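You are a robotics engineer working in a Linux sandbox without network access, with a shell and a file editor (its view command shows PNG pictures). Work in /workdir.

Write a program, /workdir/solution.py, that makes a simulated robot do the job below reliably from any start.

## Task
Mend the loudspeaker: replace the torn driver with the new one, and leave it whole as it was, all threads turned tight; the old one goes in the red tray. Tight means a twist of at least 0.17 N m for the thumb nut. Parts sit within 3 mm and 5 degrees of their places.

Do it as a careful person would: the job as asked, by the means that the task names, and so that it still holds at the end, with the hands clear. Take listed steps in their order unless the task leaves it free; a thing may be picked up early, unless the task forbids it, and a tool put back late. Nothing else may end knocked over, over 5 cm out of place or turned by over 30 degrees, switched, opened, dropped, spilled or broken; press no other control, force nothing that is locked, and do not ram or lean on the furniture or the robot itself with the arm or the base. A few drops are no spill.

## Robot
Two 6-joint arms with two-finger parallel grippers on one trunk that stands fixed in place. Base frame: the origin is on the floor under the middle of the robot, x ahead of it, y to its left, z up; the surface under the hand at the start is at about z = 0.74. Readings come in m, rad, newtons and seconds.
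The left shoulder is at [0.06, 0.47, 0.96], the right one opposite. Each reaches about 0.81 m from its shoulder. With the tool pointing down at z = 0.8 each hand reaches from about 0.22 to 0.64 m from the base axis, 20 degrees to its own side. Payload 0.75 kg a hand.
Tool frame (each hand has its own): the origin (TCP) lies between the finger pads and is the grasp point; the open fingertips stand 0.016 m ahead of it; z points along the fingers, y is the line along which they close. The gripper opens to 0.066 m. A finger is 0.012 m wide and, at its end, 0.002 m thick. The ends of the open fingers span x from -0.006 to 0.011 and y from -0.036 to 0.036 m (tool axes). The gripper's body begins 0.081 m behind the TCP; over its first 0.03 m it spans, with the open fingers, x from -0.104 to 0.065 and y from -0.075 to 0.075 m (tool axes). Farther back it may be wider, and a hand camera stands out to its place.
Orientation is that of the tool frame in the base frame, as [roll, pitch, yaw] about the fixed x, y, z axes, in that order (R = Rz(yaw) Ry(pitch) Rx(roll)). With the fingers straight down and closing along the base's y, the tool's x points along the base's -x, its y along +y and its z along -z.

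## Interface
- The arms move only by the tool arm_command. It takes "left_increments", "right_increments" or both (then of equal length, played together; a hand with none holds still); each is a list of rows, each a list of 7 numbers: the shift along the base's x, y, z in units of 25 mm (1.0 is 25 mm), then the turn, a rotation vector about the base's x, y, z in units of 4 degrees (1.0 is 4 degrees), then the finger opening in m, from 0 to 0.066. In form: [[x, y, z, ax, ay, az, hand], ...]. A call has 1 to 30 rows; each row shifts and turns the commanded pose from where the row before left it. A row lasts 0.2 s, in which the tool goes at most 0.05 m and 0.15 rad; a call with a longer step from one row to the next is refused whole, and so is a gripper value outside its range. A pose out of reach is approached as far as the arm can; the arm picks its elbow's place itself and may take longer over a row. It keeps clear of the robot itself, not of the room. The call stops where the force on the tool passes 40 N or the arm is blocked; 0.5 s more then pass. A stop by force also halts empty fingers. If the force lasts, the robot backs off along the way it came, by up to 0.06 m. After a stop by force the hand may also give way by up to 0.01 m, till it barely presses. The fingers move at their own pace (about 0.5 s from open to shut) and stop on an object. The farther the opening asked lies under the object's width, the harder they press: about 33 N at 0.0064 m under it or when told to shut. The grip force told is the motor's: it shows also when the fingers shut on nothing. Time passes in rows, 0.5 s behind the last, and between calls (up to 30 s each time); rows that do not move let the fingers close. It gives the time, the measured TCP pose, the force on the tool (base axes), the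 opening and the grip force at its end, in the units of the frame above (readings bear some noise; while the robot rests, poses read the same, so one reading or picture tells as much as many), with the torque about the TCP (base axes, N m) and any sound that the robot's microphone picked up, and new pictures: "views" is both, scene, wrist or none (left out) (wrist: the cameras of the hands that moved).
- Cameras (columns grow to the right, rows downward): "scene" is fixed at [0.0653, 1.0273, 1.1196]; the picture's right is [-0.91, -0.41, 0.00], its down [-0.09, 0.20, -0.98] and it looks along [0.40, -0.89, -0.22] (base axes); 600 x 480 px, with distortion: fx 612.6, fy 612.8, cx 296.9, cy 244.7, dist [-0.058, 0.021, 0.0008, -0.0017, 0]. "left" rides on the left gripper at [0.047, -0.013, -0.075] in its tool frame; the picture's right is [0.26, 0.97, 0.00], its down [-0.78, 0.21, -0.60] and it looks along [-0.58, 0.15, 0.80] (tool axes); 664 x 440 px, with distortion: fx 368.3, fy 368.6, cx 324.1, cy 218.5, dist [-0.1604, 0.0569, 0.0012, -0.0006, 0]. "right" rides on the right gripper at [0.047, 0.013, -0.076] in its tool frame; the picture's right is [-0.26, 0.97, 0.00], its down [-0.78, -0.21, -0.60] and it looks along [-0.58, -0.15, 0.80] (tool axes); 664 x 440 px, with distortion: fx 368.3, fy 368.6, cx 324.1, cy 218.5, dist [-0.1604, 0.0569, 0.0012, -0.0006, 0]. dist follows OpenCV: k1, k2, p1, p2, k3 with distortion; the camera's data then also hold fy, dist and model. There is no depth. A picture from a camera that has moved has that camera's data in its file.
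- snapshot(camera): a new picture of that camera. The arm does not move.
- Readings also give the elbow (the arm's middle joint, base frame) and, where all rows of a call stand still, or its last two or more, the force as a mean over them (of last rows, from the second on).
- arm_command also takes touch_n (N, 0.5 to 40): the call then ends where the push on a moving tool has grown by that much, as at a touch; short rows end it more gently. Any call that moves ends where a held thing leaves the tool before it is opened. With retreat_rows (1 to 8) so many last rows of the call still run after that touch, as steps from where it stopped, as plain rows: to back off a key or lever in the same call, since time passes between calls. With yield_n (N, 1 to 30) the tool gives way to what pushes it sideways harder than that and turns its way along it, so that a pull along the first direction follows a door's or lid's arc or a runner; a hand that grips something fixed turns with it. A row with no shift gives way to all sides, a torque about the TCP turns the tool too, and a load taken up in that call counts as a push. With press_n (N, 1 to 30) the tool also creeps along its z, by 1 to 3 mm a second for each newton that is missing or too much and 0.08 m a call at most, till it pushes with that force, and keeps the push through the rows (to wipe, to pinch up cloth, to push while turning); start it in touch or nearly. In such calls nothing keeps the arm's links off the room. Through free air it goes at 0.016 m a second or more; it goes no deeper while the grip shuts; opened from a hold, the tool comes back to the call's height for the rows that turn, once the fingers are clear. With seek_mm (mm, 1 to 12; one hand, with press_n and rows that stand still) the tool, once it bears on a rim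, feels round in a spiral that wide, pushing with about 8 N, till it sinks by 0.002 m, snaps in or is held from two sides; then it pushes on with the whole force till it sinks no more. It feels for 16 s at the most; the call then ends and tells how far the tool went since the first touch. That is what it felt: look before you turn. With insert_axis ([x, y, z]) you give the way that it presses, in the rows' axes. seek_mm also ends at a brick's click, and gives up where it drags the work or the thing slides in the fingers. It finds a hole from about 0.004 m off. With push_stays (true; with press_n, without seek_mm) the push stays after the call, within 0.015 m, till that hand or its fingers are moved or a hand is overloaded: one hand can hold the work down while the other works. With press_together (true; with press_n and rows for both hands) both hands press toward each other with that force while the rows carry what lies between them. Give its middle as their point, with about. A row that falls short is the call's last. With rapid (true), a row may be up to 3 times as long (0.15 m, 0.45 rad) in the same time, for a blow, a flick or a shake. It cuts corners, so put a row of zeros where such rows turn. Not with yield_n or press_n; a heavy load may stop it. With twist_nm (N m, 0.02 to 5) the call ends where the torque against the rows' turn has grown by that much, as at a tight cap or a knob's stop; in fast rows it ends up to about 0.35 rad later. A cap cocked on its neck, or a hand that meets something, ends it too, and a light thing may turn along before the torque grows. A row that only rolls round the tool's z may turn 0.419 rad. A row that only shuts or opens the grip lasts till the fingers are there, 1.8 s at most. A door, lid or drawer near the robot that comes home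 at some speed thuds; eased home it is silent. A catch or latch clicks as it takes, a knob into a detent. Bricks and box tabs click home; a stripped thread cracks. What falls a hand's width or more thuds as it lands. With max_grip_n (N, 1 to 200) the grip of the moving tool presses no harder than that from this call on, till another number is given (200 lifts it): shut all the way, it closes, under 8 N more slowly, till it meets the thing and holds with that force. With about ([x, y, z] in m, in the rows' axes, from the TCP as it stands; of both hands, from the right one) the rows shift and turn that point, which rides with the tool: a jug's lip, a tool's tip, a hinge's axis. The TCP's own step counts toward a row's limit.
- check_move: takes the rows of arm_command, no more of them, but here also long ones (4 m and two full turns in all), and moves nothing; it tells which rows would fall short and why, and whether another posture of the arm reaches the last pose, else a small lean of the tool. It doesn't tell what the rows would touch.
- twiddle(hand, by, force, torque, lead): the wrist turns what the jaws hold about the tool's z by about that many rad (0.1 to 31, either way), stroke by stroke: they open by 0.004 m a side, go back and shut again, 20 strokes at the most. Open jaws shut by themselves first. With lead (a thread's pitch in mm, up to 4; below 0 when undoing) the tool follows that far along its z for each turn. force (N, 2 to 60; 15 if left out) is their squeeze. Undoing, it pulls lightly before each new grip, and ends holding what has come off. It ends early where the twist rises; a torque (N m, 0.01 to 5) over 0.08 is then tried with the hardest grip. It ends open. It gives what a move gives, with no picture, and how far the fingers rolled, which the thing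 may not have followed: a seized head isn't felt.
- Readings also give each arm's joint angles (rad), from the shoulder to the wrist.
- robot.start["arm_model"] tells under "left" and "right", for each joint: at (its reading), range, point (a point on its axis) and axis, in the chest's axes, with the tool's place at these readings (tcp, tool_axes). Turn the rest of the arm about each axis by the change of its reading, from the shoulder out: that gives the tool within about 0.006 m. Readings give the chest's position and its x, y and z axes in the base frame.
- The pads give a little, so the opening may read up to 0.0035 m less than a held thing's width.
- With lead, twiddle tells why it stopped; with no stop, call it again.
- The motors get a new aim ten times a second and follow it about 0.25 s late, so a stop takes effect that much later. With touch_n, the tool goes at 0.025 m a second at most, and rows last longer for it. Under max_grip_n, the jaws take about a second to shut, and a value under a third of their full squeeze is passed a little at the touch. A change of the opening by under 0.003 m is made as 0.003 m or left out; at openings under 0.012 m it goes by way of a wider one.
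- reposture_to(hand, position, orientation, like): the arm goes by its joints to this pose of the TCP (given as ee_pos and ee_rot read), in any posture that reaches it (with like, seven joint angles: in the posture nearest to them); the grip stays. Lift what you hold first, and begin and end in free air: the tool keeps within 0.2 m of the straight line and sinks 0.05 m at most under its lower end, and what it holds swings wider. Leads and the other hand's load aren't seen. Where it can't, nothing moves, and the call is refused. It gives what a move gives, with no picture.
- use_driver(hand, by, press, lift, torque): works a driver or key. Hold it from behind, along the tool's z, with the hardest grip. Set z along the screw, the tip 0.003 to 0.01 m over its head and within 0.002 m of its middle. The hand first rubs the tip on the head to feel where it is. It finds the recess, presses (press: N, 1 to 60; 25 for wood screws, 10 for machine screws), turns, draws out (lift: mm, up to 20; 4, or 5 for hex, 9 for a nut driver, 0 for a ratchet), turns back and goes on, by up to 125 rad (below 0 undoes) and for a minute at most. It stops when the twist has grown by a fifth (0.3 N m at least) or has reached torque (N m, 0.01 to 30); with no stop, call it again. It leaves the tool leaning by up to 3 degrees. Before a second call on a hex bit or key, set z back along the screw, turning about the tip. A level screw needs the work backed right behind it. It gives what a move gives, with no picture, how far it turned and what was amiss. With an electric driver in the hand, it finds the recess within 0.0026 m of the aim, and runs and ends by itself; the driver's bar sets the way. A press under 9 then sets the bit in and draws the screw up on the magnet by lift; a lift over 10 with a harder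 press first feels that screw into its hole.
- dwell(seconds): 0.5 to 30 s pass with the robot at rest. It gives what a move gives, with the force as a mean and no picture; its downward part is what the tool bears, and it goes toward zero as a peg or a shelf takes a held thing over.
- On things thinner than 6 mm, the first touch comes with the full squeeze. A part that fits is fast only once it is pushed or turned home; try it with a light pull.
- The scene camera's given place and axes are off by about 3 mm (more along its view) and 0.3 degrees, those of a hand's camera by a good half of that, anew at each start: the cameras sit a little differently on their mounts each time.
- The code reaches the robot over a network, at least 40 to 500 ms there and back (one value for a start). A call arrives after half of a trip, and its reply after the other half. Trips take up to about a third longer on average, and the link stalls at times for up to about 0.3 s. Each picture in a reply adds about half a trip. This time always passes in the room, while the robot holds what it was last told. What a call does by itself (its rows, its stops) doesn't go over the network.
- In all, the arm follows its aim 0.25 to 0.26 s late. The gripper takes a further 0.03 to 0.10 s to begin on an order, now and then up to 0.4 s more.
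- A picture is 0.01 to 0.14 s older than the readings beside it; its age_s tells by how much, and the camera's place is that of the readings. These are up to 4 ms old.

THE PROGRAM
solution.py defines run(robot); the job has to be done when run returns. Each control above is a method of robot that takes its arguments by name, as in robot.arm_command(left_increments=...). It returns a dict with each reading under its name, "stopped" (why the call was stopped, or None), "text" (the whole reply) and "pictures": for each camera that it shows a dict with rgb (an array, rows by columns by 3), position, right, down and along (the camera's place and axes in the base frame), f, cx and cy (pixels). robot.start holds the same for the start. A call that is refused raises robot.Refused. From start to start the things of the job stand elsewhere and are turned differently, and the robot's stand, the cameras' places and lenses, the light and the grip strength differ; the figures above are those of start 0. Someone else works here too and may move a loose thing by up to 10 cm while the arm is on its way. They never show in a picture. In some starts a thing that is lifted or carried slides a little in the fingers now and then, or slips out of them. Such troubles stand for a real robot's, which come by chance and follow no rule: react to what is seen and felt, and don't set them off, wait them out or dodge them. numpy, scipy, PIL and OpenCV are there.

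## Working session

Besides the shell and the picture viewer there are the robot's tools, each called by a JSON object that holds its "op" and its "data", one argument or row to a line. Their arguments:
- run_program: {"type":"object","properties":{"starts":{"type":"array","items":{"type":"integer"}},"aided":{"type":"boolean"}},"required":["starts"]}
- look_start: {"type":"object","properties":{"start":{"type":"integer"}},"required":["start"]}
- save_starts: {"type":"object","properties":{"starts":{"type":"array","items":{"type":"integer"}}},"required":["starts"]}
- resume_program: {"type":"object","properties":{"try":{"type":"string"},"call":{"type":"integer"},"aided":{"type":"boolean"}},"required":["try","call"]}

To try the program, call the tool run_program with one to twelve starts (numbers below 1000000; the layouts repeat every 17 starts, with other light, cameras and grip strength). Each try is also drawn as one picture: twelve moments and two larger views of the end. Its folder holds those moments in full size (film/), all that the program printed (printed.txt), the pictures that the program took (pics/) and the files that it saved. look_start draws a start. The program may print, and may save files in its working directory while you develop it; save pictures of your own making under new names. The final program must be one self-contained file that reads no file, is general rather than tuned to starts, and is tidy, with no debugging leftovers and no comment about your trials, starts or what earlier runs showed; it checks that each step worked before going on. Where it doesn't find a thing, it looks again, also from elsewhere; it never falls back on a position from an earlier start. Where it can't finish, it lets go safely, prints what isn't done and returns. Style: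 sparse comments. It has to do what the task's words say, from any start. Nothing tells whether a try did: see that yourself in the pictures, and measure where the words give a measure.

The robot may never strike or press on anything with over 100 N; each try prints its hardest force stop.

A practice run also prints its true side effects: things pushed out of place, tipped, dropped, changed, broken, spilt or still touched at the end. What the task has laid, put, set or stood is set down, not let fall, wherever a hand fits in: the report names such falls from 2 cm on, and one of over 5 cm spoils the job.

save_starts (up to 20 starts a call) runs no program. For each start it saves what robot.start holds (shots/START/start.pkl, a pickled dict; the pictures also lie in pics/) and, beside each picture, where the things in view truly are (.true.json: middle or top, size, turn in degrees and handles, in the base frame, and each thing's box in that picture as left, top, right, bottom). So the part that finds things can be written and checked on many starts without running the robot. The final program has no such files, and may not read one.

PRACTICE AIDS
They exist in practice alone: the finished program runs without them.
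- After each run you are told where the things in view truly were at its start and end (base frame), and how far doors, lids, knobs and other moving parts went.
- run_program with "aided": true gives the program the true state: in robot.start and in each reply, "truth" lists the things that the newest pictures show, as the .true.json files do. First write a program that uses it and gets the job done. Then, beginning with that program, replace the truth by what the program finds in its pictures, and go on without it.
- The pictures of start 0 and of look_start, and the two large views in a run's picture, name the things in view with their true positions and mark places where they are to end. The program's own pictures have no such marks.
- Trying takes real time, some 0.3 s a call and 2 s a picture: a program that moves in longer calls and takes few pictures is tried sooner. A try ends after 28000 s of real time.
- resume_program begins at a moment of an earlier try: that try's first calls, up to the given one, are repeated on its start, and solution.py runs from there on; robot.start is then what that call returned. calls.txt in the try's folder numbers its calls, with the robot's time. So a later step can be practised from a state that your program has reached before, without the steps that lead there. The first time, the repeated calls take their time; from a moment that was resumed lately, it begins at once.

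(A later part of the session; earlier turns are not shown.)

```bash
cd /workdir; cat src/f_job.py; cat harness.py; cat solution.py; cat lg.sh last.sh
```

```text
# ---------------------------------------------------------------- the job

THREAD, PITCH = 6.3 * MM, 1 * MM
TIGHT = 0.26
CLEAR = (STUD_TOP + 14) * MM
SPOTS = np.array([(-45, 68), (-70, 28), (38, 70), (69, 38)]) * MM


class Trouble(Exception):
    pass


class Job(Bench):

    def __init__(self, robot):
        super().__init__(robot)
        self.working = None

    def nearer_arm(self, part):
        place = (self.cabinet @ part.seat)[:3, 3]
        return self.arms[0] if place[1] > 0.005 else self.arms[1]

    def rest(self, arm):
        arm.reposture(pose((0.27, 0.40 * arm.sign, 1.02), pointing(-0.3 * arm.sign)))

    def use(self, arm):
        """Gets the other hand out of the way."""
        if self.working is not arm:
            self.rest(self.arms[self.arms[0] is arm])
        self.working = arm

    def travel(self, arm, target, opening=None):
        if not arm.aim_known:
            arm.reposture(shifted(arm.tool(), Z * 0.002))
        arm.move(target, opening, pace=0.035)
        if arm.stopped:
            raise Trouble(f"the {arm.side} hand was stopped: {arm.stopped}")

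    # ------------------------------------------------------------ choosing a grasp

    def route(self, part, where, on):
        """The poses by which a part leaves that place."""
        top = self.cabinet[2, 3] + CLEAR
        above = shifted(where, Z * (top - where[2, 3]))
        if part.foot and on == "studs":
            return [above, shifted(above, self.cabinet[:3, :3] @ [-0.035, 0, part.foot])]
        return [shifted(above, Z * part.foot)]

    def clearance(self, part, tool, opening):
        points = apply(tool, hand_points(opening))
        things = [(self.cabinet_shape, self.cabinet)]
        things += [(p.shape, self.place_of(p)) for p in self.parts if p is not part and not isinstance(p.on, Arm)]
        return min(shape.gap(apply(inv(where), points)) for shape, where in things)

    def best_end(self, arm, part, grasp, where, on, yaws):
        """The cost and the pose of the best of the ways in which a part may be turned at one end of a carry."""
        options = []
        for yaw in yaws:
            turned = where @ level((0, 0, 0), yaw)
            if all(arm.reaches(p @ grasp) for p in self.route(part, turned, on)):
                off = abs(wrap(heading_of(turned @ grasp) - arm.chain.azimuth(where[:3, 3])))
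                options.append((3 * off ** 2, turned))
        best = np.inf, None
        for cost, turned in sorted(options, key=lambda option: option[0]):
            if cost < best[0]:
                gap = self.clearance(part, turned @ grasp, part.width + 0.012)
                cost += 8 * max(6 - gap / MM, 0) if gap > 0 else np.inf
                best = min(best, (cost, turned), key=lambda option: option[0])
        return best

    def choose_grasp(self, arm, part, goal, on):
        """The tool's pose on the part, and the part's poses before and after."""
        place = self.place_of(part)
        source = level(place[:3, 3], yaw_of(place))
        any_way, two_ways = np.arange(0, 360, 15) * DEG, [0, np.pi]
        best = np.inf, None
        for lean in range(0, 48, 2):
            for heading in part.headings * -arm.sign if lean < best[0] else []:
                grasp = holding(part.hold, pointing(heading, lean * DEG))
                first = self.best_end(arm, part, grasp, source, part.on, any_way if part.round else two_ways)
                if lean + first[0] < best[0]:
                    last = self.best_end(arm, part, grasp, goal, on,
                                         two_ways if on == "studs" and not part.round else any_way)
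                    cost = lean + first[0] + last[0] + (10 * abs(heading) if on == "studs" else 0)
                    best = min(best, (cost, (grasp, first[1], last[1])), key=lambda option: option[0])
        if best[1] is None:
            raise Trouble(f"the {part.name} is out of the {arm.side} hand's reach")
        return best[1]

    # ------------------------------------------------------------ picking and placing

    def upright(self, part, yaw):
        """Where the part stands, counted as turned by about that yaw."""
        place = self.place_of(part)
        return level(place[:3, 3], yaw if part.round else yaw + wrap(yaw_of(place) - yaw, np.pi))

    def pick(self, arm, part, grasp, yaw):
        on = part.on
        route = self.route(part, self.upright(part, yaw), on)
        self.travel(arm, route[0] @ grasp, part.width + 0.016)
        self.look(arm)
        if route[0][2, 3] - self.place_of(part)[2, 3] > 0.06:
            self.travel(arm, shifted(self.upright(part, yaw) @ grasp, Z * 0.035))
            self.look(arm)
        if not part.seen:
            raise Trouble(f"the {part.name} is not where it was")
        target = self.upright(part, yaw) @ grasp
        arm.settle(shifted(target, Z * (arm.tool()[2, 3] - target[2, 3])), side=1.5 * MM, height=1, tries=3)
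        arm.opening = part.width + 0.012
        arm.sink(target, short=1.5 * MM)
        arm.settle(target, side=1.3 * MM, height=3 * MM, angle=1.5 * DEG, tries=4)
        arm.grip(0.0)
        if abs(arm.width - part.width) > 4 * MM:
            raise Trouble(f"the fingers missed the {part.name}")
        source = self.upright(part, yaw)
        part.on, part.where = arm, inv(arm.tool()) @ source
        part.where[1, 3] -= apply(part.where, part.hold)[1]
        for number, where in enumerate(self.route(part, source, on)):
            arm.move(where @ grasp, pace=0.025 if number or on == "table" else 0.01)
            if number == 0:
                self.jostled()
                self.look(arm)
                self.check_held(arm, part)

    def check_held(self, arm, part):
        if abs(arm.width - part.width) > 4 * MM or not part.seen:
            raise Trouble(f"the {part.name} has left the fingers")

    def bring(self, arm, part, goal, on):
        for where in self.route(part, goal, on)[::-1]:
            self.travel(arm, self.tool_for(part, where))
        self.look(arm)
        self.check_held(arm, part)

    def tool_for(self, part, where):
        """The tool's pose that puts the held part there. The turn of a round part about its axis doesn't count."""
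        target = where @ inv(part.where)
        if part.round:
            target = where @ level((0, 0, 0), yaw_of(where) - heading_of(target)) @ inv(part.where)
        return target

    def let_go(self, arm, part, on):
        place = self.place_of(part)
        eased = shifted(arm.aim, Z * 0.003)
        arm.rows([eased] * 3, [0.0] + [part.width + 0.012] * 2)
        part.on, part.where = on, place if on == "table" else inv(self.cabinet) @ place
        self.jostled()

    def withdraw(self, arm, part):
        height = self.cabinet[2, 3] + CLEAR - self.place_of(part)[2, 3]
        if height > 0.07:
            arm.move(shifted(arm.tool(), Z * 0.04), pace=0.015)
            self.look(arm)
            arm.move(shifted(arm.tool(), Z * (height - 0.04)))
        else:
            arm.move(shifted(arm.tool(), Z * height), pace=0.012)
            self.look(arm)
        if not part.seen:
            raise Trouble(f"the {part.name} did not stay where it was put")

    def set_down(self, arm, part, goal, on):
        """The goal is a function, as the cabinet's pose is corrected on the way."""
        self.bring(arm, part, goal(), on)
        if on == "table":
            self.travel(arm, shifted(self.tool_for(part, goal()), Z * 0.02))
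        arm.sink(self.tool_for(part, goal()), part.where[:3, 3], short=0.6 * MM if on == "baffle" else -3 * MM)
        self.let_go(arm, part, on)
        self.withdraw(arm, part)

    def height_of(self, part):
        """How high the highest of the part's holes is above the baffle."""
        return apply(inv(self.cabinet) @ self.place_of(part), part.holes)[:, 2].max()

    def slip_on(self, arm, part, yaw, end):
        """Puts a held part over the studs and lowers it to that height."""
        def at(height):
            return self.tool_for(part, level(apply(self.cabinet, np.r_[part.seat[:2, 3], height]), yaw))

        self.bring(arm, part, level(apply(self.cabinet, part.seat[:3, 3]), yaw), "studs")
        for _ in range(6):
            point = part.where[:3, 3]
            arm.settle(at(CLEAR), side=1.5 * MM, height=4 * MM, angle=0.8 * DEG, point=point, tries=3)
            self.look(arm)
            self.check_held(arm, part)
            point = part.where[:3, 3]
            arm.settle(at(CLEAR), side=0.8 * MM, height=4 * MM, angle=0.6 * DEG, point=point, tries=5)
            arm.sink(at(STUD_TOP * MM), point, short=2.5 * MM)
            arm.sink(at(STUD_TOP * MM - 4 * MM), point, short=0, steer=0.4)
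            self.jostled()
            self.look(arm)
            if self.height_of(part) < (STUD_TOP - 2) * MM:
                break
            arm.move(at(CLEAR), pace=0.01)
            self.look(arm)
        else:
            raise Trouble(f"the {part.name} would not go over the studs")
        arm.sink(at(end), part.where[:3, 3], short=0.6 * MM, steer=0.4)

    def find_again(self, arm, part, origin):
        last = self.place_of(part)
        part.on, part.where = "lost", last
        view = holding(np.r_[last[:2, 3], self.cabinet[2, 3] + 0.09], pointing(arm.chain.azimuth(last[:3, 3]), 0.3))
        arm.grip(OPEN)
        self.travel(arm, shifted(view, -0.03 * turn(Z * heading_of(view)) @ X), OPEN)
        picture = arm.picture()
        self.look(arm, picture)
        guesses = [("baffle", level([*last[:2, 3], self.cabinet[2, 3] + part.foot]), spread(0.3, 1, 12, 0.3)),
                   (*origin, spread(0.3, 3, 2, 0.3))]
        found = [(*self.seek(arm, picture, part, where, doubt), on) for on, where, doubt in guesses]
        sought, share, where, on = max(found, key=lambda f: f[1])
        print("found", [(f[0], f[1], f[2][:3, 3], f[3]) for f in found])
        if share < 0.45:
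            raise Trouble(f"the {part.name} is lost")
        part.on, part.where = on, where if on == "table" else inv(self.cabinet) @ where

    def carry(self, arm, part, on, place):
        for _ in range(4):
            origin = part.on, self.place_of(part)
            try:
                return self.try_carry(arm, part, on, place)
            except Trouble as trouble:
                print(trouble)
                if part.on is arm and arm.width > 0.005:
                    raise
                self.find_again(arm, part, origin)
        raise Trouble(f"the {part.name} could not be moved")

    def try_carry(self, arm, part, on, place):
        """Takes a part to a place, given in the cabinet's frame unless it is on the table."""
        self.use(arm)
        frame = (lambda: np.eye(4)) if on == "table" else (lambda: self.cabinet)
        grasp, source, goal = self.choose_grasp(arm, part, frame() @ place, on)
        self.pick(arm, part, grasp, yaw_of(source))
        if on == "studs":
            yaw = yaw_of(goal)
            self.slip_on(arm, part, yaw, place[2, 3])
            if part not in self.nuts:
                self.let_go(arm, part, on)
                self.withdraw(arm, part)
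        else:
            self.set_down(arm, part, lambda: level((frame() @ place)[:3, 3], yaw_of(goal)), on)

    # ------------------------------------------------------------ the nuts

    def on_nut(self, arm, nut, angle, above=0.0):
        """The tool's pose round the nut at an angle of the stroke, clockwise from the middle."""
        centre = self.place_of(nut)[:3, 3] + Z * 0.010
        heading = arm.chain.azimuth(centre)
        lean = next((a for a in np.arange(40) * DEG
                     if arm.reaches(holding(centre, pointing(heading, a), ON_AXIS))), None)
        if lean is None:
            raise Trouble(f"the {nut.name} is out of reach")
        target = holding(centre + Z * above, pointing(heading, lean) @ turn(Z * angle), ON_AXIS)
        return shifted(target, -turn(Z * heading) @ X * above * 0.4)

    def reach_nut(self, arm, nut):
        self.use(arm)
        self.travel(arm, self.on_nut(arm, nut, 0, 0.05), 0.04)
        self.look(arm)
        self.travel(arm, self.on_nut(arm, nut, 0, 0.018))
        self.look(arm)
        if not nut.seen:
            raise Trouble(f"the {nut.name} is not on its stud")
        arm.move(self.on_nut(arm, nut, 0), pace=0.01)

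    def centre_on(self, arm, nut):
        arm.settle(self.on_nut(arm, nut, arm.q[5]), side=1.5 * MM, height=2.7 * MM, angle=2 * DEG, point=ON_AXIS, tries=4)

    def stroke(self, arm, nut, way, squeeze=4 * MM):
        """Grips, turns, opens and turns back."""
        if abs(arm.q[5] + 2.85 * way) > 0.2:
            arm.rows(arm.rolled(-2.85 * way - arm.q[5]))
        self.centre_on(arm, nut)
        there = arm.rolled(5.7 * way)
        back = arm.rolled(-5.7 * way, start=there[-1])
        arm.rows([arm.aim] + there + there[-1:] + back,
                 [nut.width - squeeze] * (1 + len(there)) + [0.036] * (1 + len(back)))
        self.jostled()
        nut.where = shifted(nut.where, -Z * way * 0.87 * PITCH)
        nut.where[2, 3] = np.clip(nut.where[2, 3], nut.seat[2, 3], nut.seat[2, 3] + THREAD)

    def turns_from_seat(self, nut):
        return (nut.where[2, 3] - nut.seat[2, 3]) / PITCH

    def undo(self, arm, nut):
        self.reach_nut(arm, nut)
        for count in range(20):
            self.stroke(arm, nut, -1)
            if count % 2 == 0 or self.turns_from_seat(nut) > 5.5:
                self.look(arm)
            if self.turns_from_seat(nut) > THREAD / PITCH - 0.6:
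                self.stroke(arm, nut, -1)
                arm.rows(arm.rolled(-arm.q[5]))
                return
        raise Trouble(f"the {nut.name} would not come off")
import sys, pickle, time, os
sys.path.insert(0,'/workdir')
import lib
from viz import *
LOG=open('log.txt','w')
def say(*a): print(*a,file=LOG,flush=True)
lib.print=say
class Rec:
    """records the replies; pictures go to PNG"""
    def __init__(s,robot): s.r=robot; s.start=robot.start; s.Refused=robot.Refused; s.n=0; s.wall={}; s.t0=time.time(); s.f=open('rec.pkl','wb'); s.dump('start',{},robot.start); s.truth=robot.start.get('truth',[])
    def dump(s,name,k,r):
        r=dict(r); r['pictures']={c:dict(p,rgb=cv2.imencode('.png',p['rgb'])[1]) for c,p in r.get('pictures',{}).items()}
        pickle.dump((name,k,r),s.f); s.f.flush()
    def __getattr__(s,name):
        def call(**k):
            t0=time.time(); r=getattr(s.r,name)(**k); s.wall[name]=s.wall.get(name,0)+time.time()-t0; s.n+=1; s.dump(name,k,r); s.last=r
            if r.get('truth'): s.truth=r['truth']
            h=k.get('hand') or next((x[:-11] for x in k if x.endswith('_increments')),None)
            if h and name!='check_move':
                opt={a:b for a,b in k.items() if not a.endswith('increments') and a not in('views','hand','position','orientation','like')}
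                rows=np.array(k.get(h+'_increments',[[0]*7])); d=rows.sum(0)
                extra=[l for l in r['text'].split('\n') if not l.startswith(('time_s','left_','right_','chest','left joints','right joints','truth'))]
                say(f"  #{s.n} t{r['time_s']:.0f} {name[:4]} {h[0]} n{len(rows)} d{(d[:3]*25).round(1)} r{np.linalg.norm(d[3:6])*4:.0f} {opt or ''} -> {(np.array(r[h+'_ee_pos'])*1000).round(1)} F{np.round(r.get(h+'_mean force',r[h+'_ft_force']),1)} T{r[h+'_ft_torque']} w{r[h+'_gripper_width']*1000:.1f} g{r[h+'_grasp_force']:.0f}",*extra)
            return r
        return call
    def show(s,*names):
        for t in s.truth:
            if 'centre' in t and any(n in t['name'] for n in names): say('     TRUTH',t['name'],t['centre'],t['yaw'],t['tilt'])
def hook(rec):
    os.makedirs('ov',exist_ok=True); old=lib.Bench.look
    def look(self,arm,*a,**k):
        c0=inv(arm.camera())@self.cabinet; t=time.time()
        f=old(self,arm,*a,**k)
        cv2.imwrite(f'ov/{rec.n:04d}.jpg',overlay(f,scale=1.5))
        say(f'  look #{rec.n} {arm.side[0]} {time.time()-t:.1f}s cab {f.share("cabinet"):.2f}/{f.support["cabinet"][1]:.0f} jump',f6(inv(c0)@inv(arm.camera())@self.cabinet),' '.join(f'{p.name[0]}{p.name.split()[-1][0]}:{p.share:.2f}/{p.sought:.0f}' for p in self.parts if p.sought>0),*[f'\n      held {p.name} '+f6(p.where@pose(axes=DOWN))+' in cab '+f6(inv(self.cabinet)@self.place_of(p)) for p in self.parts if p.on is arm])
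        return f
    lib.Bench.look=look
    oldg=lib.Job.choose_grasp
    def choose(self,arm,part,*a):
        t=time.time(); g,s,e=oldg(self,arm,part,*a)
        say(f'--- grasp {part.name} {arm.side} lean {tilt_of(g@pose(axes=DOWN))/DEG:.0f} rel {heading_of(g)/DEG:.0f} headings {heading_of(s@g)/DEG:.0f} {heading_of(e@g)/DEG:.0f} gaps',round(self.clearance(part,s@g,part.width+.012)/MM,1),round(self.clearance(part,e@g,part.width+.012)/MM,1),f'{time.time()-t:.1f}s')
        return g,s,e
    lib.Job.choose_grasp=choose
    olds=lib.Arm.sink
    def sink(self,target,point=PAD,**k):
        say('    sink from',(self.miss(target,point)[0]/MM).round(1)); r=olds(self,target,point,**k); say('    sink',r,(self.miss(target,point)[0]/MM).round(1)); return r
    lib.Arm.sink=sink
    oldm=lib.Arm.move
    def move(self,target,*a,**k):
        q0=self.q; oldm(self,target,*a,**k); s,r=self.miss(target); A=turn(Z*self.chain.azimuth(target[:3,3]))
        say('      miss',(s@A/MM).round(1),(r@A/DEG).round(1),'dq',((self.q-q0)*1000).round(),'lag',((self.chain.solve(self.aim,self.q)-self.q)*1000).round(),'sag',(self.sag[[1,2,4]]*1000).round())
    lib.Arm.move=move
def truth(rec,name): return [t for t in rec.truth if name in t['name'] and 'centre' in t][0]
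def checkpoint(rec,b,name):
    for o in [b]+b.arms: o.robot=None
    pickle.dump((rec.n,b),open(f'ck_{name}.pkl','wb'))
    for o in [b]+b.arms: o.robot=rec
    say(f'=== CHECKPOINT {name} at call {rec.n}, wall {time.time()-rec.t0:.0f}',{k:round(v) for k,v in rec.wall.items()})
def resume(robot,path):
    rec=Rec(robot); hook(rec); rec.n,b=pickle.load(open('/workdir/runs/'+path,'rb'))
    for o in [b]+b.arms: o.robot=rec
    return rec,b
def begin(robot):
    rec=Rec(robot); hook(rec); b=Job(rec)
    c=truth(rec,'cabinet')
    b.calibration.set_cabinet(level((*c['centre'][:2],.85),(c['yaw']+90)*DEG),.0005,.0003,.003)
    return rec,b
import sys; sys.path.insert(0,'/workdir')
from harness import *
def run(robot):
    rec,b=resume(robot,'013_start0/ck_parked.pkl'); L,R=b.arms; nut=b.nuts[1]
    b.carry(R,nut,'studs',shifted(nut.seat,Z*THREAD)); b.look(R); rec.show('nut','cab'); checkpoint(rec,b,'on')
    R.rows(R.rolled(2.85-R.q[5])); b.jostled(); b.look(R); rec.show('nut','cab')
    b.let_go(R,nut,'studs')
    for k in range(9):
        b.stroke(R,nut,1); b.look(R); rec.show('nut','cab'); say(k,'nut',f6(nut.where))
        if nut.where[2,3]<.032: break
    b.centre_on(R,nut); checkpoint(rec,b,'near'); R.grip(.012); hard=0
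    for k in range(60):
        R.rows(R.rolled(.03 if hard else .2)); lag=R.chain.solve(R.aim,R.q)[5]-R.q[5]; say('     q5 %.3f lag %.3f T %.2f'%(R.q[5],lag,R.torque[2]))
        if abs(R.torque[2])>.12: hard=1
        if abs(R.torque[2])>1.0 or R.q[5]>2.8: break
    b.jostled(); b.look(R); rec.show('nut','cab')
    R.grip(.04); say(rec.wall,time.time()-rec.t0)
# usage: lg.sh [n-th last]   compact log
cat $(sh /workdir/last.sh $1)log.txt | sed 's/ T\[.*\] w/ w/; s/ dq \[.*//; s/arm_ //' | cut -c1-210
ls -d /workdir/runs/*/ | tail -${1:-1} | head -1
```

```bash
cd /workdir; ls runs runs/014_start0 runs/014_start0/ov; cat viz.py t6.py mont.py; sh lg.sh | head -90
```

```text
runs:
002_start0
003_start0
004_start0
005_start0
006_start0
007_start0
008_start0
009_start0
010_start0
011_start0
012_start0
013_start0
014_start0

runs/014_start0:
calls.txt
ck_near.pkl
ck_on.pkl
film
film.png
log.txt
ov
pics
printed.txt
rec.pkl
solution.py

runs/014_start0/ov:
0042.jpg
0048.jpg
0052.jpg
0054.jpg
0062.jpg
0064.jpg
0066.jpg
0075.jpg
0079.jpg
0081.jpg
0086.jpg
0090.jpg
0093.jpg
0096.jpg
0098.jpg
0101.jpg
0103.jpg
0105.jpg
0136.jpg
from lib import *
import pickle
from mont import mont
np.set_printoptions(suppress=True,linewidth=200,precision=3)
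def overlay(fit,k=0,scale=2,gamma=0.6,crop=None):
    pic,cam,_=fit.views[k]
    im=(255*(pic.rgb[:,:,::-1]/255.)**gamma).astype(np.uint8); 
    cs,_=cv2.findContours(pic.covered,cv2.RETR_LIST,cv2.CHAIN_APPROX_NONE); im=im.copy(); cv2.drawContours(im,cs,-1,(255,100,0),1)
    im=cv2.resize(im,None,fx=scale,fy=scale,interpolation=cv2.INTER_CUBIC)
    for c,n,o in fit.outlines():
        if o.picture is not pic: continue
        o.search(3); m,a=o.misses(fit.between(c,n),1.0)
        for (u,v),g in zip(o.pixels,a):
            cv2.circle(im,(int(((u+.5)*scale-.5)*16),int(((v+.5)*scale-.5)*16)),12 if scale<3 else 18,(0,255,0) if g>0.25 else (0,0,255),-1,cv2.LINE_AA,4)
    if crop: im=im[int(crop[1]*scale):int(crop[3]*scale),int(crop[0]*scale):int(crop[2]*scale)]
    return im
def tool(r,h): return pose(r[h+'_ee_pos'],Rotation.from_euler('xyz',r[h+'_ee_rot']).as_matrix())
def f6(T): v=six_of(T); return '[%5.2f %5.2f %5.2f | %6.2f %6.2f %6.2f]'%(*(v[:3]/DEG),*(v[3:]/MM))
def heat(views,curve,A,B,occl=True):
    """views: (pic, part_in_camera, occluders); curve(a,b)->(points,tangents) in mm"""
    H=np.zeros((len(B),len(A))); N=H.copy()
    pts=[[curve(a,b) for a in A] for b in B]
    P=np.array([[c[0] for c in row] for row in pts])*MM; Tn=np.array([[c[1] for c in row] for row in pts])
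    sh=P.shape[:3]; P=P.reshape(-1,3); Tn=Tn.reshape(-1,3)
    for pic,T,oc in views:
        Pc=apply(T,P); px=pic.project(Pc); n=unit(pic.project(Pc+Tn@T[:3,:3].T*1e-4)-px)[:,::-1]*[1,-1]
        ok=pic.shows(px)
        for s,w in oc:
            l=inv(w); ok[ok]=~s.hides(l[:3,3],apply(l,Pc[ok]))
        def smp(q): 
            q=q.reshape(sh[0]*sh[1],sh[2],2); return pic.sample(pic.soft,q)
        g=(np.sqrt(((smp(px+.5*n)-smp(px-.5*n))**2).mean(2))/(smp(px+2*n)+smp(px-2*n)).mean(2)*2).reshape(-1); g=g/(g+.15)
        H+=(g*ok).reshape(sh).sum(2); N+=ok.reshape(sh).sum(2)
    return H/(N+0.02*N.max()+1e-9)
def peaks(H,A,B,n=10):
    from scipy.ndimage import maximum_filter,gaussian_filter
    H=gaussian_filter(H,0.7); m=(H==maximum_filter(H,5)); idx=sorted(zip(-H[m],*np.nonzero(m)))[:n]
    return ' '.join('(%.1f,%.1f:%.2f)'%(A[j],B[i],-v) for v,i,j in sorted(idx,key=lambda t:t[2]))
def ring(r,z,x=0,y=0,n=40):
    a=np.linspace(0,2*np.pi,n,endpoint=False)+.03; return np.c_[x+r*np.cos(a),y+r*np.sin(a),z+0*a],np.c_[-np.sin(a),np.cos(a),0*a]
def seg(a,b,n=10):
    a=np.array(a,float);b=np.array(b,float); return np.linspace(a,b,n),np.tile(unit(b-a),(n,1))
from viz import *
import sys
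def load(f):
    out=[]
    with open(f,'rb') as h:
        while True:
            try: out.append(pickle.load(h))
            except EOFError: return out
if __name__=='__main__':
  st=pickle.load(open('shots/0/start.pkl','rb'))
  chest=pose(st['chest position'])
  ch=Chain(st['arm_model']['right'],chest)
  print(st['arm_model']['right'])
  for run in ('008_start0','006_start0'):
    L=load(f'runs/{run}/rec.pkl'); r0=L[0][2]
    for name,C in (('read',tool(r0,'right')),('down',pose(r0['right_ee_pos'],DOWN))):
        print(run,name); 
        for n,k,r in L[1:]:
            if n=='twiddle': break
            if n!='arm_command': continue
            for row in k['right_increments']:
                C=pose(C[:3,3]+np.array(row[:3])*.025,turn(np.array(row[3:6])*4*DEG)@C[:3,:3])
            q=np.array(r['right_joint angles'])[JOINTS]; T=tool(r,'right')
            qr=ch.solve(T,q); qc=ch.solve(C,q)
            tau=ch.jacobian(q)[1].T@np.r_[r['right_ft_torque'],r.get('right_mean force',r['right_ft_force'])]
            print(((qc-qr)*1000).round(1),tau.round(2),((qr-q)*1000).round(1))
  print(L[1][2]['text'])
import sys,cv2,numpy as np
def mont(out,files,cols=2,scale=1.0,crop=None):
    ims=[]
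    for f in files:
        im=cv2.imread(f) if isinstance(f,str) else f
        if crop: im=im[crop[1]:crop[3],crop[0]:crop[2]]
        if ims and not crop: im=cv2.resize(im,(ims[0].shape[1],ims[0].shape[0]))
        else: im=cv2.resize(im,None,fx=scale,fy=scale,interpolation=cv2.INTER_CUBIC if scale>1 else cv2.INTER_AREA)
        im=im.copy()
        if isinstance(f,str): cv2.putText(im,f.split('/')[-1][:-4],(3,im.shape[0]-5),0,0.45,(0,255,0),1)
        ims.append(im)
    while len(ims)%cols: ims.append(np.zeros_like(ims[0]))
    cv2.imwrite(out,np.vstack([np.hstack(ims[i:i+cols]) for i in range(0,len(ims),cols)]))
if __name__=='__main__':
    crop=None; a=sys.argv[1:]
    if a[3].count(',')==3: crop=list(map(int,a.pop(3).split(',')))
    mont(a[0],a[3:],int(a[1]),float(a[2]),crop)
--- grasp right nut right lean 0 rel -0 headings 46 45 gaps 2.9 8.8 0.6s
  #41 t91 r n4 d[-1.3 -2.  -9.4] r15  -> [365.  -73.6 927.5] F[ 3.3  3.8 -0.2] w40.7 g0
      miss [ 1.3  0.6 -0.1] [-0.1  0.2  0. ]
  look #42 r 1.6s cab 0.58/383 jump [-0.02  0.01 -0.18 |   0.03  -0.01   0.26] rn:0.68/119 rs:0.58/20 gg:0.75/676 td:0.79/250
    sink from [  0.3   1.3 -56.7]
  #43 t93 r n7 d[ -0.2   0.4 -62.3] r2  -> [364.7 -72.6 879.2] F[0.5 0.6 0.8] w36.8 g0
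      miss [ 0.8 -0.5  0.2] [ 0.2  0.1 -0.2]
  #44 t94 r n1 d[ 0.5  0.2 -4. ] r0  -> [364.9 -72.5 875.3] F[0.  0.1 1.1] w36.8 g0
  #45 t95 r n1 d[ 0.4  0.1 -3.4] r0  -> [365.2 -72.  871.7] F[-0.1  0.1  1.1] w36.8 g0
    sink True [ 0.4 -0.3 -1.3]
  #46 t96 r n2 d[0. 0. 0.] r0  -> [365.3 -72.1 871.2] F[-1.4 -1.8  2. ] w23.4 g33
  #47 t98 r n9 d[ 1.3  1.4 74.4] r2  -> [364.4 -72.  912.7] F[-0.1  0.8 -2.2] w0.0 g26 stopped in row 7 (right hand): the held thing left the tool; the commanded pose is now the measured one
      miss [ 0.5 -1.1 14.8] [-0.2 -0.5 -0. ]
  look #48 r 1.8s cab 0.62/457 jump [ 0.11 -0.03 -0.12 |  -0.05   0.17   0.65] rn:0.12/87 td:0.73/85 
      held right nut [-0.26  0.10  0.22 |   2.46   0.04  19.83] in cab [ 0.00  0.81 45.33 | -47.22 -71.12  40.93]
the right nut has left the fingers
  #49 t100 r n2 d[0. 0. 0.] r0  -> [364.7 -72.4 912.9] F[-0.3 -0.4 -0.1] w65.9 g0
  #50 t101 repo r n1 d[0 0 0] r0  -> [365.  -71.8 917.6] F[-0.5 -1.4 -0.8] w65.9 g0
  #51 t102 r n4 d[-22.8 -28.9  36.4] r19  -> [344.  -98.2 953.9] F[2.2 2.5 0.5] w65.9 g0
      miss [-0.4 -0.5 -1.2] [-0.1  0.2  0.3]
  look #52 r 0.4s cab 0.59/320 jump [ 0.09  0.03  0.23 |   0.39   1.59  -0.72] ln:0.65/60 ls:0.56/15 rs:0.68/21 gg:0.78/772 td:0.74/358
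found [(np.float64(99.0), np.float64(0.6861105632997777), array([ 0.363, -0.076,  0.85 ]), 'baffle'), (np.float64(86.0), np.float64(0.702755852743592), array([ 0.363, -0.076,  0.85 ]), 'baffle')]
--- grasp right nut right lean 0 rel -0 headings 46 45 gaps 2.9 8.8 0.6s
  #53 t104 r n4 d[ 22.9  24.5 -34.7] r20  -> [363.8 -73.9 927. ] F[-3.5 -2.5 -1.2] w41.0 g0
      miss [-1.1 -1.7  0.4] [ 0.1  0.1 -0.3]
  look #54 r 1.8s cab 0.59/354 jump [-0.01 -0.16  0.09 |  -0.12  -0.15   0.68] rn:0.67/120 rs:0.58/20 gg:0.75/691 td:0.79/248
  #55 t106 r n2 d[ 1.2 -1.  -0. ] r0  -> [365.4 -75.2 926.8] F[-2.  -2.3 -0.9] w41.0 g0
      miss [0.1 0.5 0.2] [-0.  -0.2  0.3]
    sink from [ -0.7  -0.2 -55.9]
  #56 t108 r n6 d[ -2.3  -0.9 -52. ] r1  -> [364.2 -77.  878.1] F[-0.8 -0.4  0.2] w37.0 g0
      miss [1.9 0.5 1.4] [ 0.  -0.2 -0.2]
  #57 t108 r n1 d[ 0.4  1.1 -4. ] r0  -> [363.9 -77.3 873.6] F[-0.8 -1.3  0.3] w37.0 g0
  #58 t109 r n1 d[ 0.7  1.3 -2. ] r0  -> [363.9 -76.6 870.2] F[-1.9 -2.   0. ] w37.0 g0
    sink True [1.1 1.5 0.3]
  #59 t110 r n2 d[ 1.1  1.3 11.1] r2  -> [365.4 -74.6 869.2] F[ 2.9  3.1 -0.1] w37.0 g0
      miss [-0.8 -0.1  1. ] [-0.   0.1 -0. ]
  #60 t112 r n2 d[0. 0. 0.] r0  -> [365.2 -74.4 869.6] F[ 2.2  2.8 -0.5] w23.2 g33
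  #61 t114 r n8 d[-0.4 -1.  62.5] r0  -> [365.3 -74.9 928.6] F[ 0.4  1.  -2.4] w23.2 g33
      miss [-0.6  0.2 -1.1] [-0.  -0.2  0. ]
  look #62 r 1.4s cab 0.62/368 jump [ 0.09  0.14 -0.36 |   0.41  -0.57   0.47] rn:0.61/108 gg:0.78/324 td:0.80/98 
      held right nut [ 0.19 -3.20  0.13 |   0.52  -0.73  20.70] in cab [ 0.87 -3.02 45.58 | -44.45 -72.92  55.92]
  #63 t116 r n3 d[ 45.    5.2 -12.3] r5  -> [411.  -69.6 931. ] F[-3.4 -4.1 -1.3] w23.2 g33
      miss [ 0.4  1.  -1.7] [0.  0.2 0.2]
  look #64 r 1.3s cab 0.74/289 jump [ 0.01 -0.01  0.21 |  -0.18   0.56  -0.27] rn:0.64/110 rs:0.37/9 gg:0.68/553 td:0.70/316 
      held right nut [ 0.97 -3.41  0.18 |   0.13  -0.90  21.52] in cab [-0.60 -0.65 44.74 |   0.88 -68.37  58.11]
  #65 t117 r n2 d[-0.7  0.6  0.1] r1  -> [409.7 -67.9 931. ] F[-2.9 -3.3 -1.3] w23.2 g33
      miss [-0.4 -0.8  0.1] [ 0.3 -0.2  0.1]
  look #66 r 1.4s cab 0.72/301 jump [ 0.03 -0.03 -0.02 |   0.18   0.10   0.03] rn:0.65/109 rs:0.47/8 gg:0.68/567 td:0.70/319 
      held right nut [ 1.49 -3.34  0.19 |   0.10  -0.97  21.57] in cab [-0.74 -0.33 44.66 |  -0.68 -66.67  57.97]
  #67 t118 r n2 d[ 0.8 -0.7  0.2] r1  -> [410.1 -68.  931. ] F[-1.5 -3.2 -0.8] w23.2 g33
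      miss [-0.2 -0.7  0.1] [-0.2  0.1 -0.2]
    sink from [  0.5  -0.5 -14.9]
  #68 t119 r n2 d[ 0.4 -2.1 -9.6] r1  -> [411.6 -69.  923.8] F[-0.2 -1.5  0.9] w23.2 g33
      miss [-0.2  1.1  1.3] [-0.1 -0.3  0. ]
  #69 t120 r n1 d[-0.6  0.4 -4. ] r0  -> [411.1 -69.4 920.1] F[0.6 0.3 0.4] w23.2 g33
  #70 t121 r n1 d[-0.2  0.6 -2. ] r0  -> [410.6 -69.8 917. ] F[-1.2 -1.1  0.6] w23.2 g33
    sink True [ 0.1  1.5 -0.8]
    sink from [ 0.1  1.5 -4.8]
  #71 t121 r n1 d[-0.9  1.5 -3.5] r0  -> [411.1 -68.8 912.5] F[0.6 1.4 9.5] w23.2 g33
  #72 t122 r n1 d[-0.2  0.2 -2. ] r0  -> [411.2 -68.6 912.4] F[ 0.6 -0.2  8.8] w23.2 g33
  #73 t123 r n1 d[-0.2  0.1 -2. ] r0  -> [411.4 -68.4 912.4] F[ 0.4 -0.4 11.1] w23.2 g33
  #74 t124 r n1 d[-0.3 -0.  -2. ] r0  -> [411.5 -68.3 912.4] F[ 1.2  0.3 12. ] w23.2 g33
    sink False [-1.  -0.3 -0.2]
  look #75 r 1.4s cab 0.73/286 jump [ 0.01 -0.02  0.12 |  -0.07   0.35  -0.15] rn:0.65/108 rs:0.43/12 gg:0.66/570 td:0.70/339 
      held right nut [ 1.90 -3.28  0.21 |   0.08  -1.03  21.58] in cab [-0.19 -0.61 44.85 |   1.04 -67.09  39.36]
    sink from [-1.   0.1 -2.1]
  #76 t125 r n1 d[-0.5 -0.  -1.9] r1  -> [411.6 -68.3 912.2] F[-2.9 -4.1  8.5] w23.2 g33
  #77 t126 r n1 d[-0.4  0.  -2. ] r0  -> [411.6 -68.2 912.2] F[ 0.8 -0.4 12.4] w23.2 g33
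  #78 t127 r n1 d[-0.4 -0.  -2. ] r0  -> [411.7 -68.2 912.1] F[ 0.9  0.8 15.4] w23.2 g33
    sink False [-1.1 -0.1 -1.7]
  look #79 r 1.2s cab 0.73/283 jump [-0.05  0.03  0.00 |  -0.10  -0.14  -0.34] rn:0.65/108 rs:0.42/12 gg:0.66/581 td:0.69/343 
      held right nut [ 1.99 -3.22  0.22 |   0.09  -1.05  21.58] in cab [ 0.12 -0.49 44.60 |   1.23 -66.78  39.26]
     TRUTH thumb nut [0.41, 0.067, 0.888] -90.0 0
     TRUTH thumb nut [0.409, -0.069, 0.9] -90.0 3
     TRUTH loudspeaker cabinet [0.41, 0.0, 0.816] -90.0 0
=== CHECKPOINT on at call 79, wall 51 {'arm_command': 36, 'snapshot': 11, 'reposture_to': 1}
  #80 t129 r n7 d[0. 0. 0.] r160  -> [413.5 -67.6 912.1] F[ 2.1 -0.3 10.1] w23.2 g33
  look #81 r 1.6s cab 0.83/188 jump [-0.10  0.01  0.23 |  -0.51   0.65  -0.06] rn:0.60/109 rs:0.56/12 gg:0.70/849 td:0.72/350 
      held right nut [ 1.75 -3.63  0.23 |  -0.06  -1.08  21.85] in cab [-8.02  1.16 -114.42 |   1.61 -65.58  38.62]
     TRUTH thumb nut [0.41, 0.067, 0.888] -90.0 0
     TRUTH thumb nut [0.415, -0.063, 0.9] 110.0 3
     TRUTH loudspeaker cabinet [0.41, 0.0, 0.816] -90.0 0
  #82 t131 r n3 d[0. 0. 3.] r0  -> [410.6 -67.4 905.4] F[-0.1  0.1  0.7] w37.2 g0
  #83 t134 r n14 d[0. 0. 0.] r326  -> [407.6 -67.7 902.5] F[-0.9  0.1  0.8] w37.2 g0
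  #84 t135 r n2 d[ 2.8  1.3 18.9] r6  -> [410.2 -66.9 908.8] F[ 4.7  5.1 -0.4] w37.2 g0
      miss [ 0.5 -1.3  2.3] [-0.2 -0.4 -0.1]
  #85 t142 r n30 d[0. 0. 0.] r0  -> [410.2 -66.6 912. ] F[ 0.1 -0.4 -1.3] w36.3 g0
  look #86 r 2.1s cab 0.80/142 jump [-0.00  0.10 -0.32 |   0.60  -0.01  -0.29] rn:0.08/164 rs:0.45/16 gg:0.65/904 td:0.72/454
     TRUTH thumb nut [0.41, 0.067, 0.888] -90.0 0
     TRUTH thumb nut [0.414, -0.023, 0.854] -77.0 35
```

```bash
cd /workdir; python3 mont.py v/a.png 2 1.0 250,200,850,660 runs/014_start0/ov/0054.jpg runs/014_start0/ov/0062.jpg runs/014_start0/ov/0066.jpg runs/014_start0/ov/0079.jpg; ls runs/014_start0/pics | head -40
```

```text
054_right.json
054_right.png
057_right.json
057_right.png
064_right.json
064_right.png
068_right.json
068_right.png
071_right.json
071_right.png
080_right.json
080_right.png
082_right.json
082_right.png
085_right.json
085_right.png
095_right.json
095_right.png
099_right.json
099_right.png
101_right.json
101_right.png
108_right.json
108_right.png
113_right.json
113_right.png
117_right.json
117_right.png
121_right.json
121_right.png
123_right.json
123_right.png
127_right.json
127_right.png
130_right.json
130_right.png
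132_right.json
132_right.png
165_right.json
165_right.png
```

View /workdir/v/a.png

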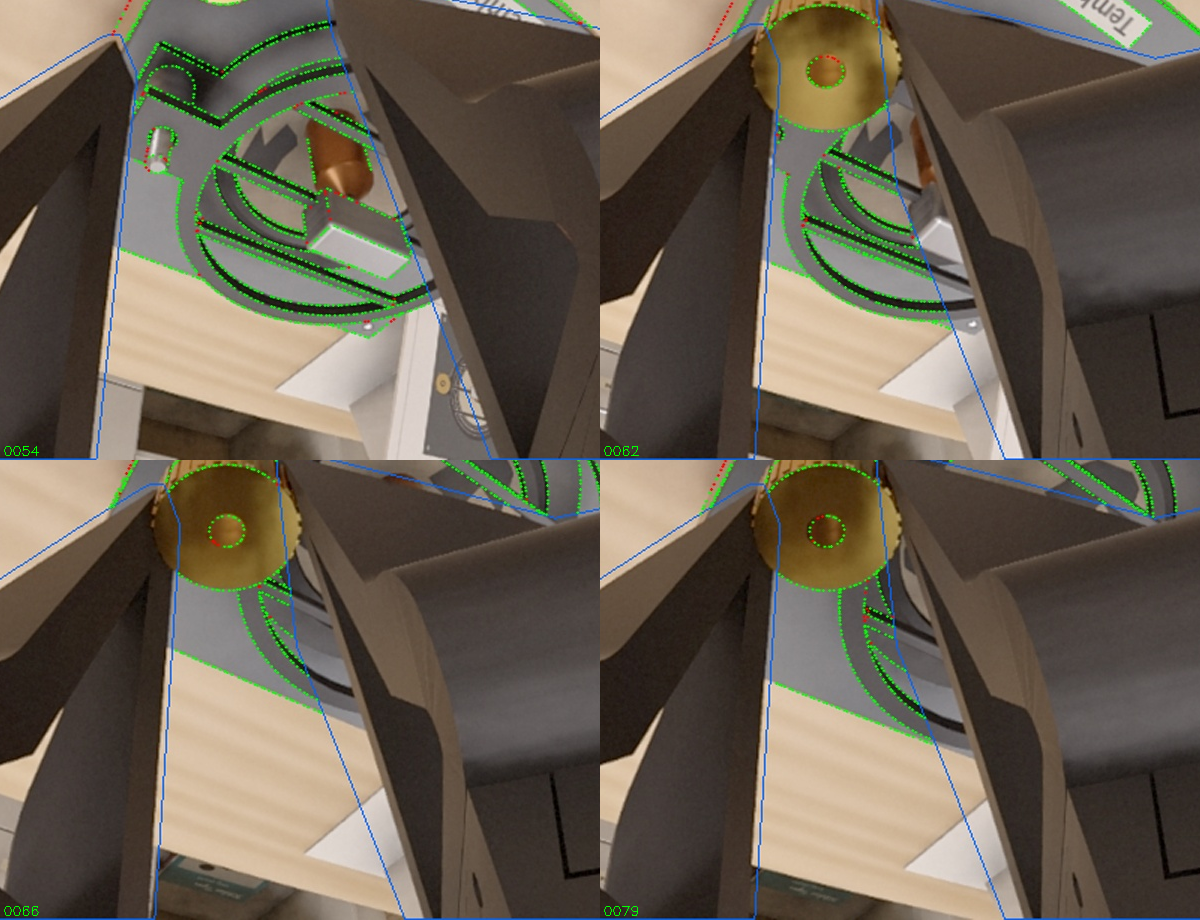

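```bash
cd /workdir; python3 - <<'E'
import cv2,numpy as np
a=cv2.imread('runs/014_start0/pics/095_right.png')[70:240,240:400]
b=cv2.imread('runs/014_start0/ov/0079.jpg')[105:360,360:600]
c=cv2.imread('runs/014_start0/pics/064_right.png')[30:200,240:400]
d=cv2.imread('runs/014_start0/ov/0054.jpg')[45:300,360:600]
f=lambda x:cv2.resize((255*(x/255.)**.7).astype(np.uint8),(640,680),interpolation=cv2.INTER_CUBIC)
cv2.imwrite('v/a.png',np.vstack([np.hstack([f(a),f(b)]),np.hstack([f(c),f(d)])]))
E
cat runs/014_start0/calls.txt | sed -n 50,100p | cut -c1-100
```

```text
50 100.6 s reposture_to
51 101.9 s arm_command
52 102.0 s snapshot
53 104.5 s arm_command
54 104.5 s snapshot
55 105.7 s arm_command
56 107.5 s arm_command
57 108.3 s arm_command
58 109.0 s arm_command
59 110.0 s arm_command
60 111.6 s arm_command
61 113.8 s arm_command
62 113.8 s snapshot
63 115.5 s arm_command
64 115.5 s snapshot
65 116.7 s arm_command
66 116.8 s snapshot
67 117.9 s arm_command
68 118.9 s arm_command
69 119.7 s arm_command
70 120.7 s arm_command
71 121.4 s arm_command
72 122.2 s arm_command
73 123.0 s arm_command
74 123.8 s arm_command
75 123.9 s snapshot
76 125.0 s arm_command
77 125.8 s arm_command
78 126.6 s arm_command
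79 126.6 s snapshot
80 128.8 s arm_command
81 128.8 s snapshot
82 130.6 s arm_command
83 134.0 s arm_command
84 135.0 s arm_command
85 142.0 s arm_command
86 142.0 s snapshot
87 143.4 s arm_command
88 144.4 s arm_command
89 151.4 s arm_command
90 151.5 s snapshot
91 152.9 s arm_command
92 159.9 s arm_command
93 160.0 s snapshot
94 161.4 s arm_command
95 168.4 s arm_command
96 168.4 s snapshot
97 175.8 s arm_command
98 175.9 s snapshot
99 177.3 s arm_command
100 184.3 s arm_command
```

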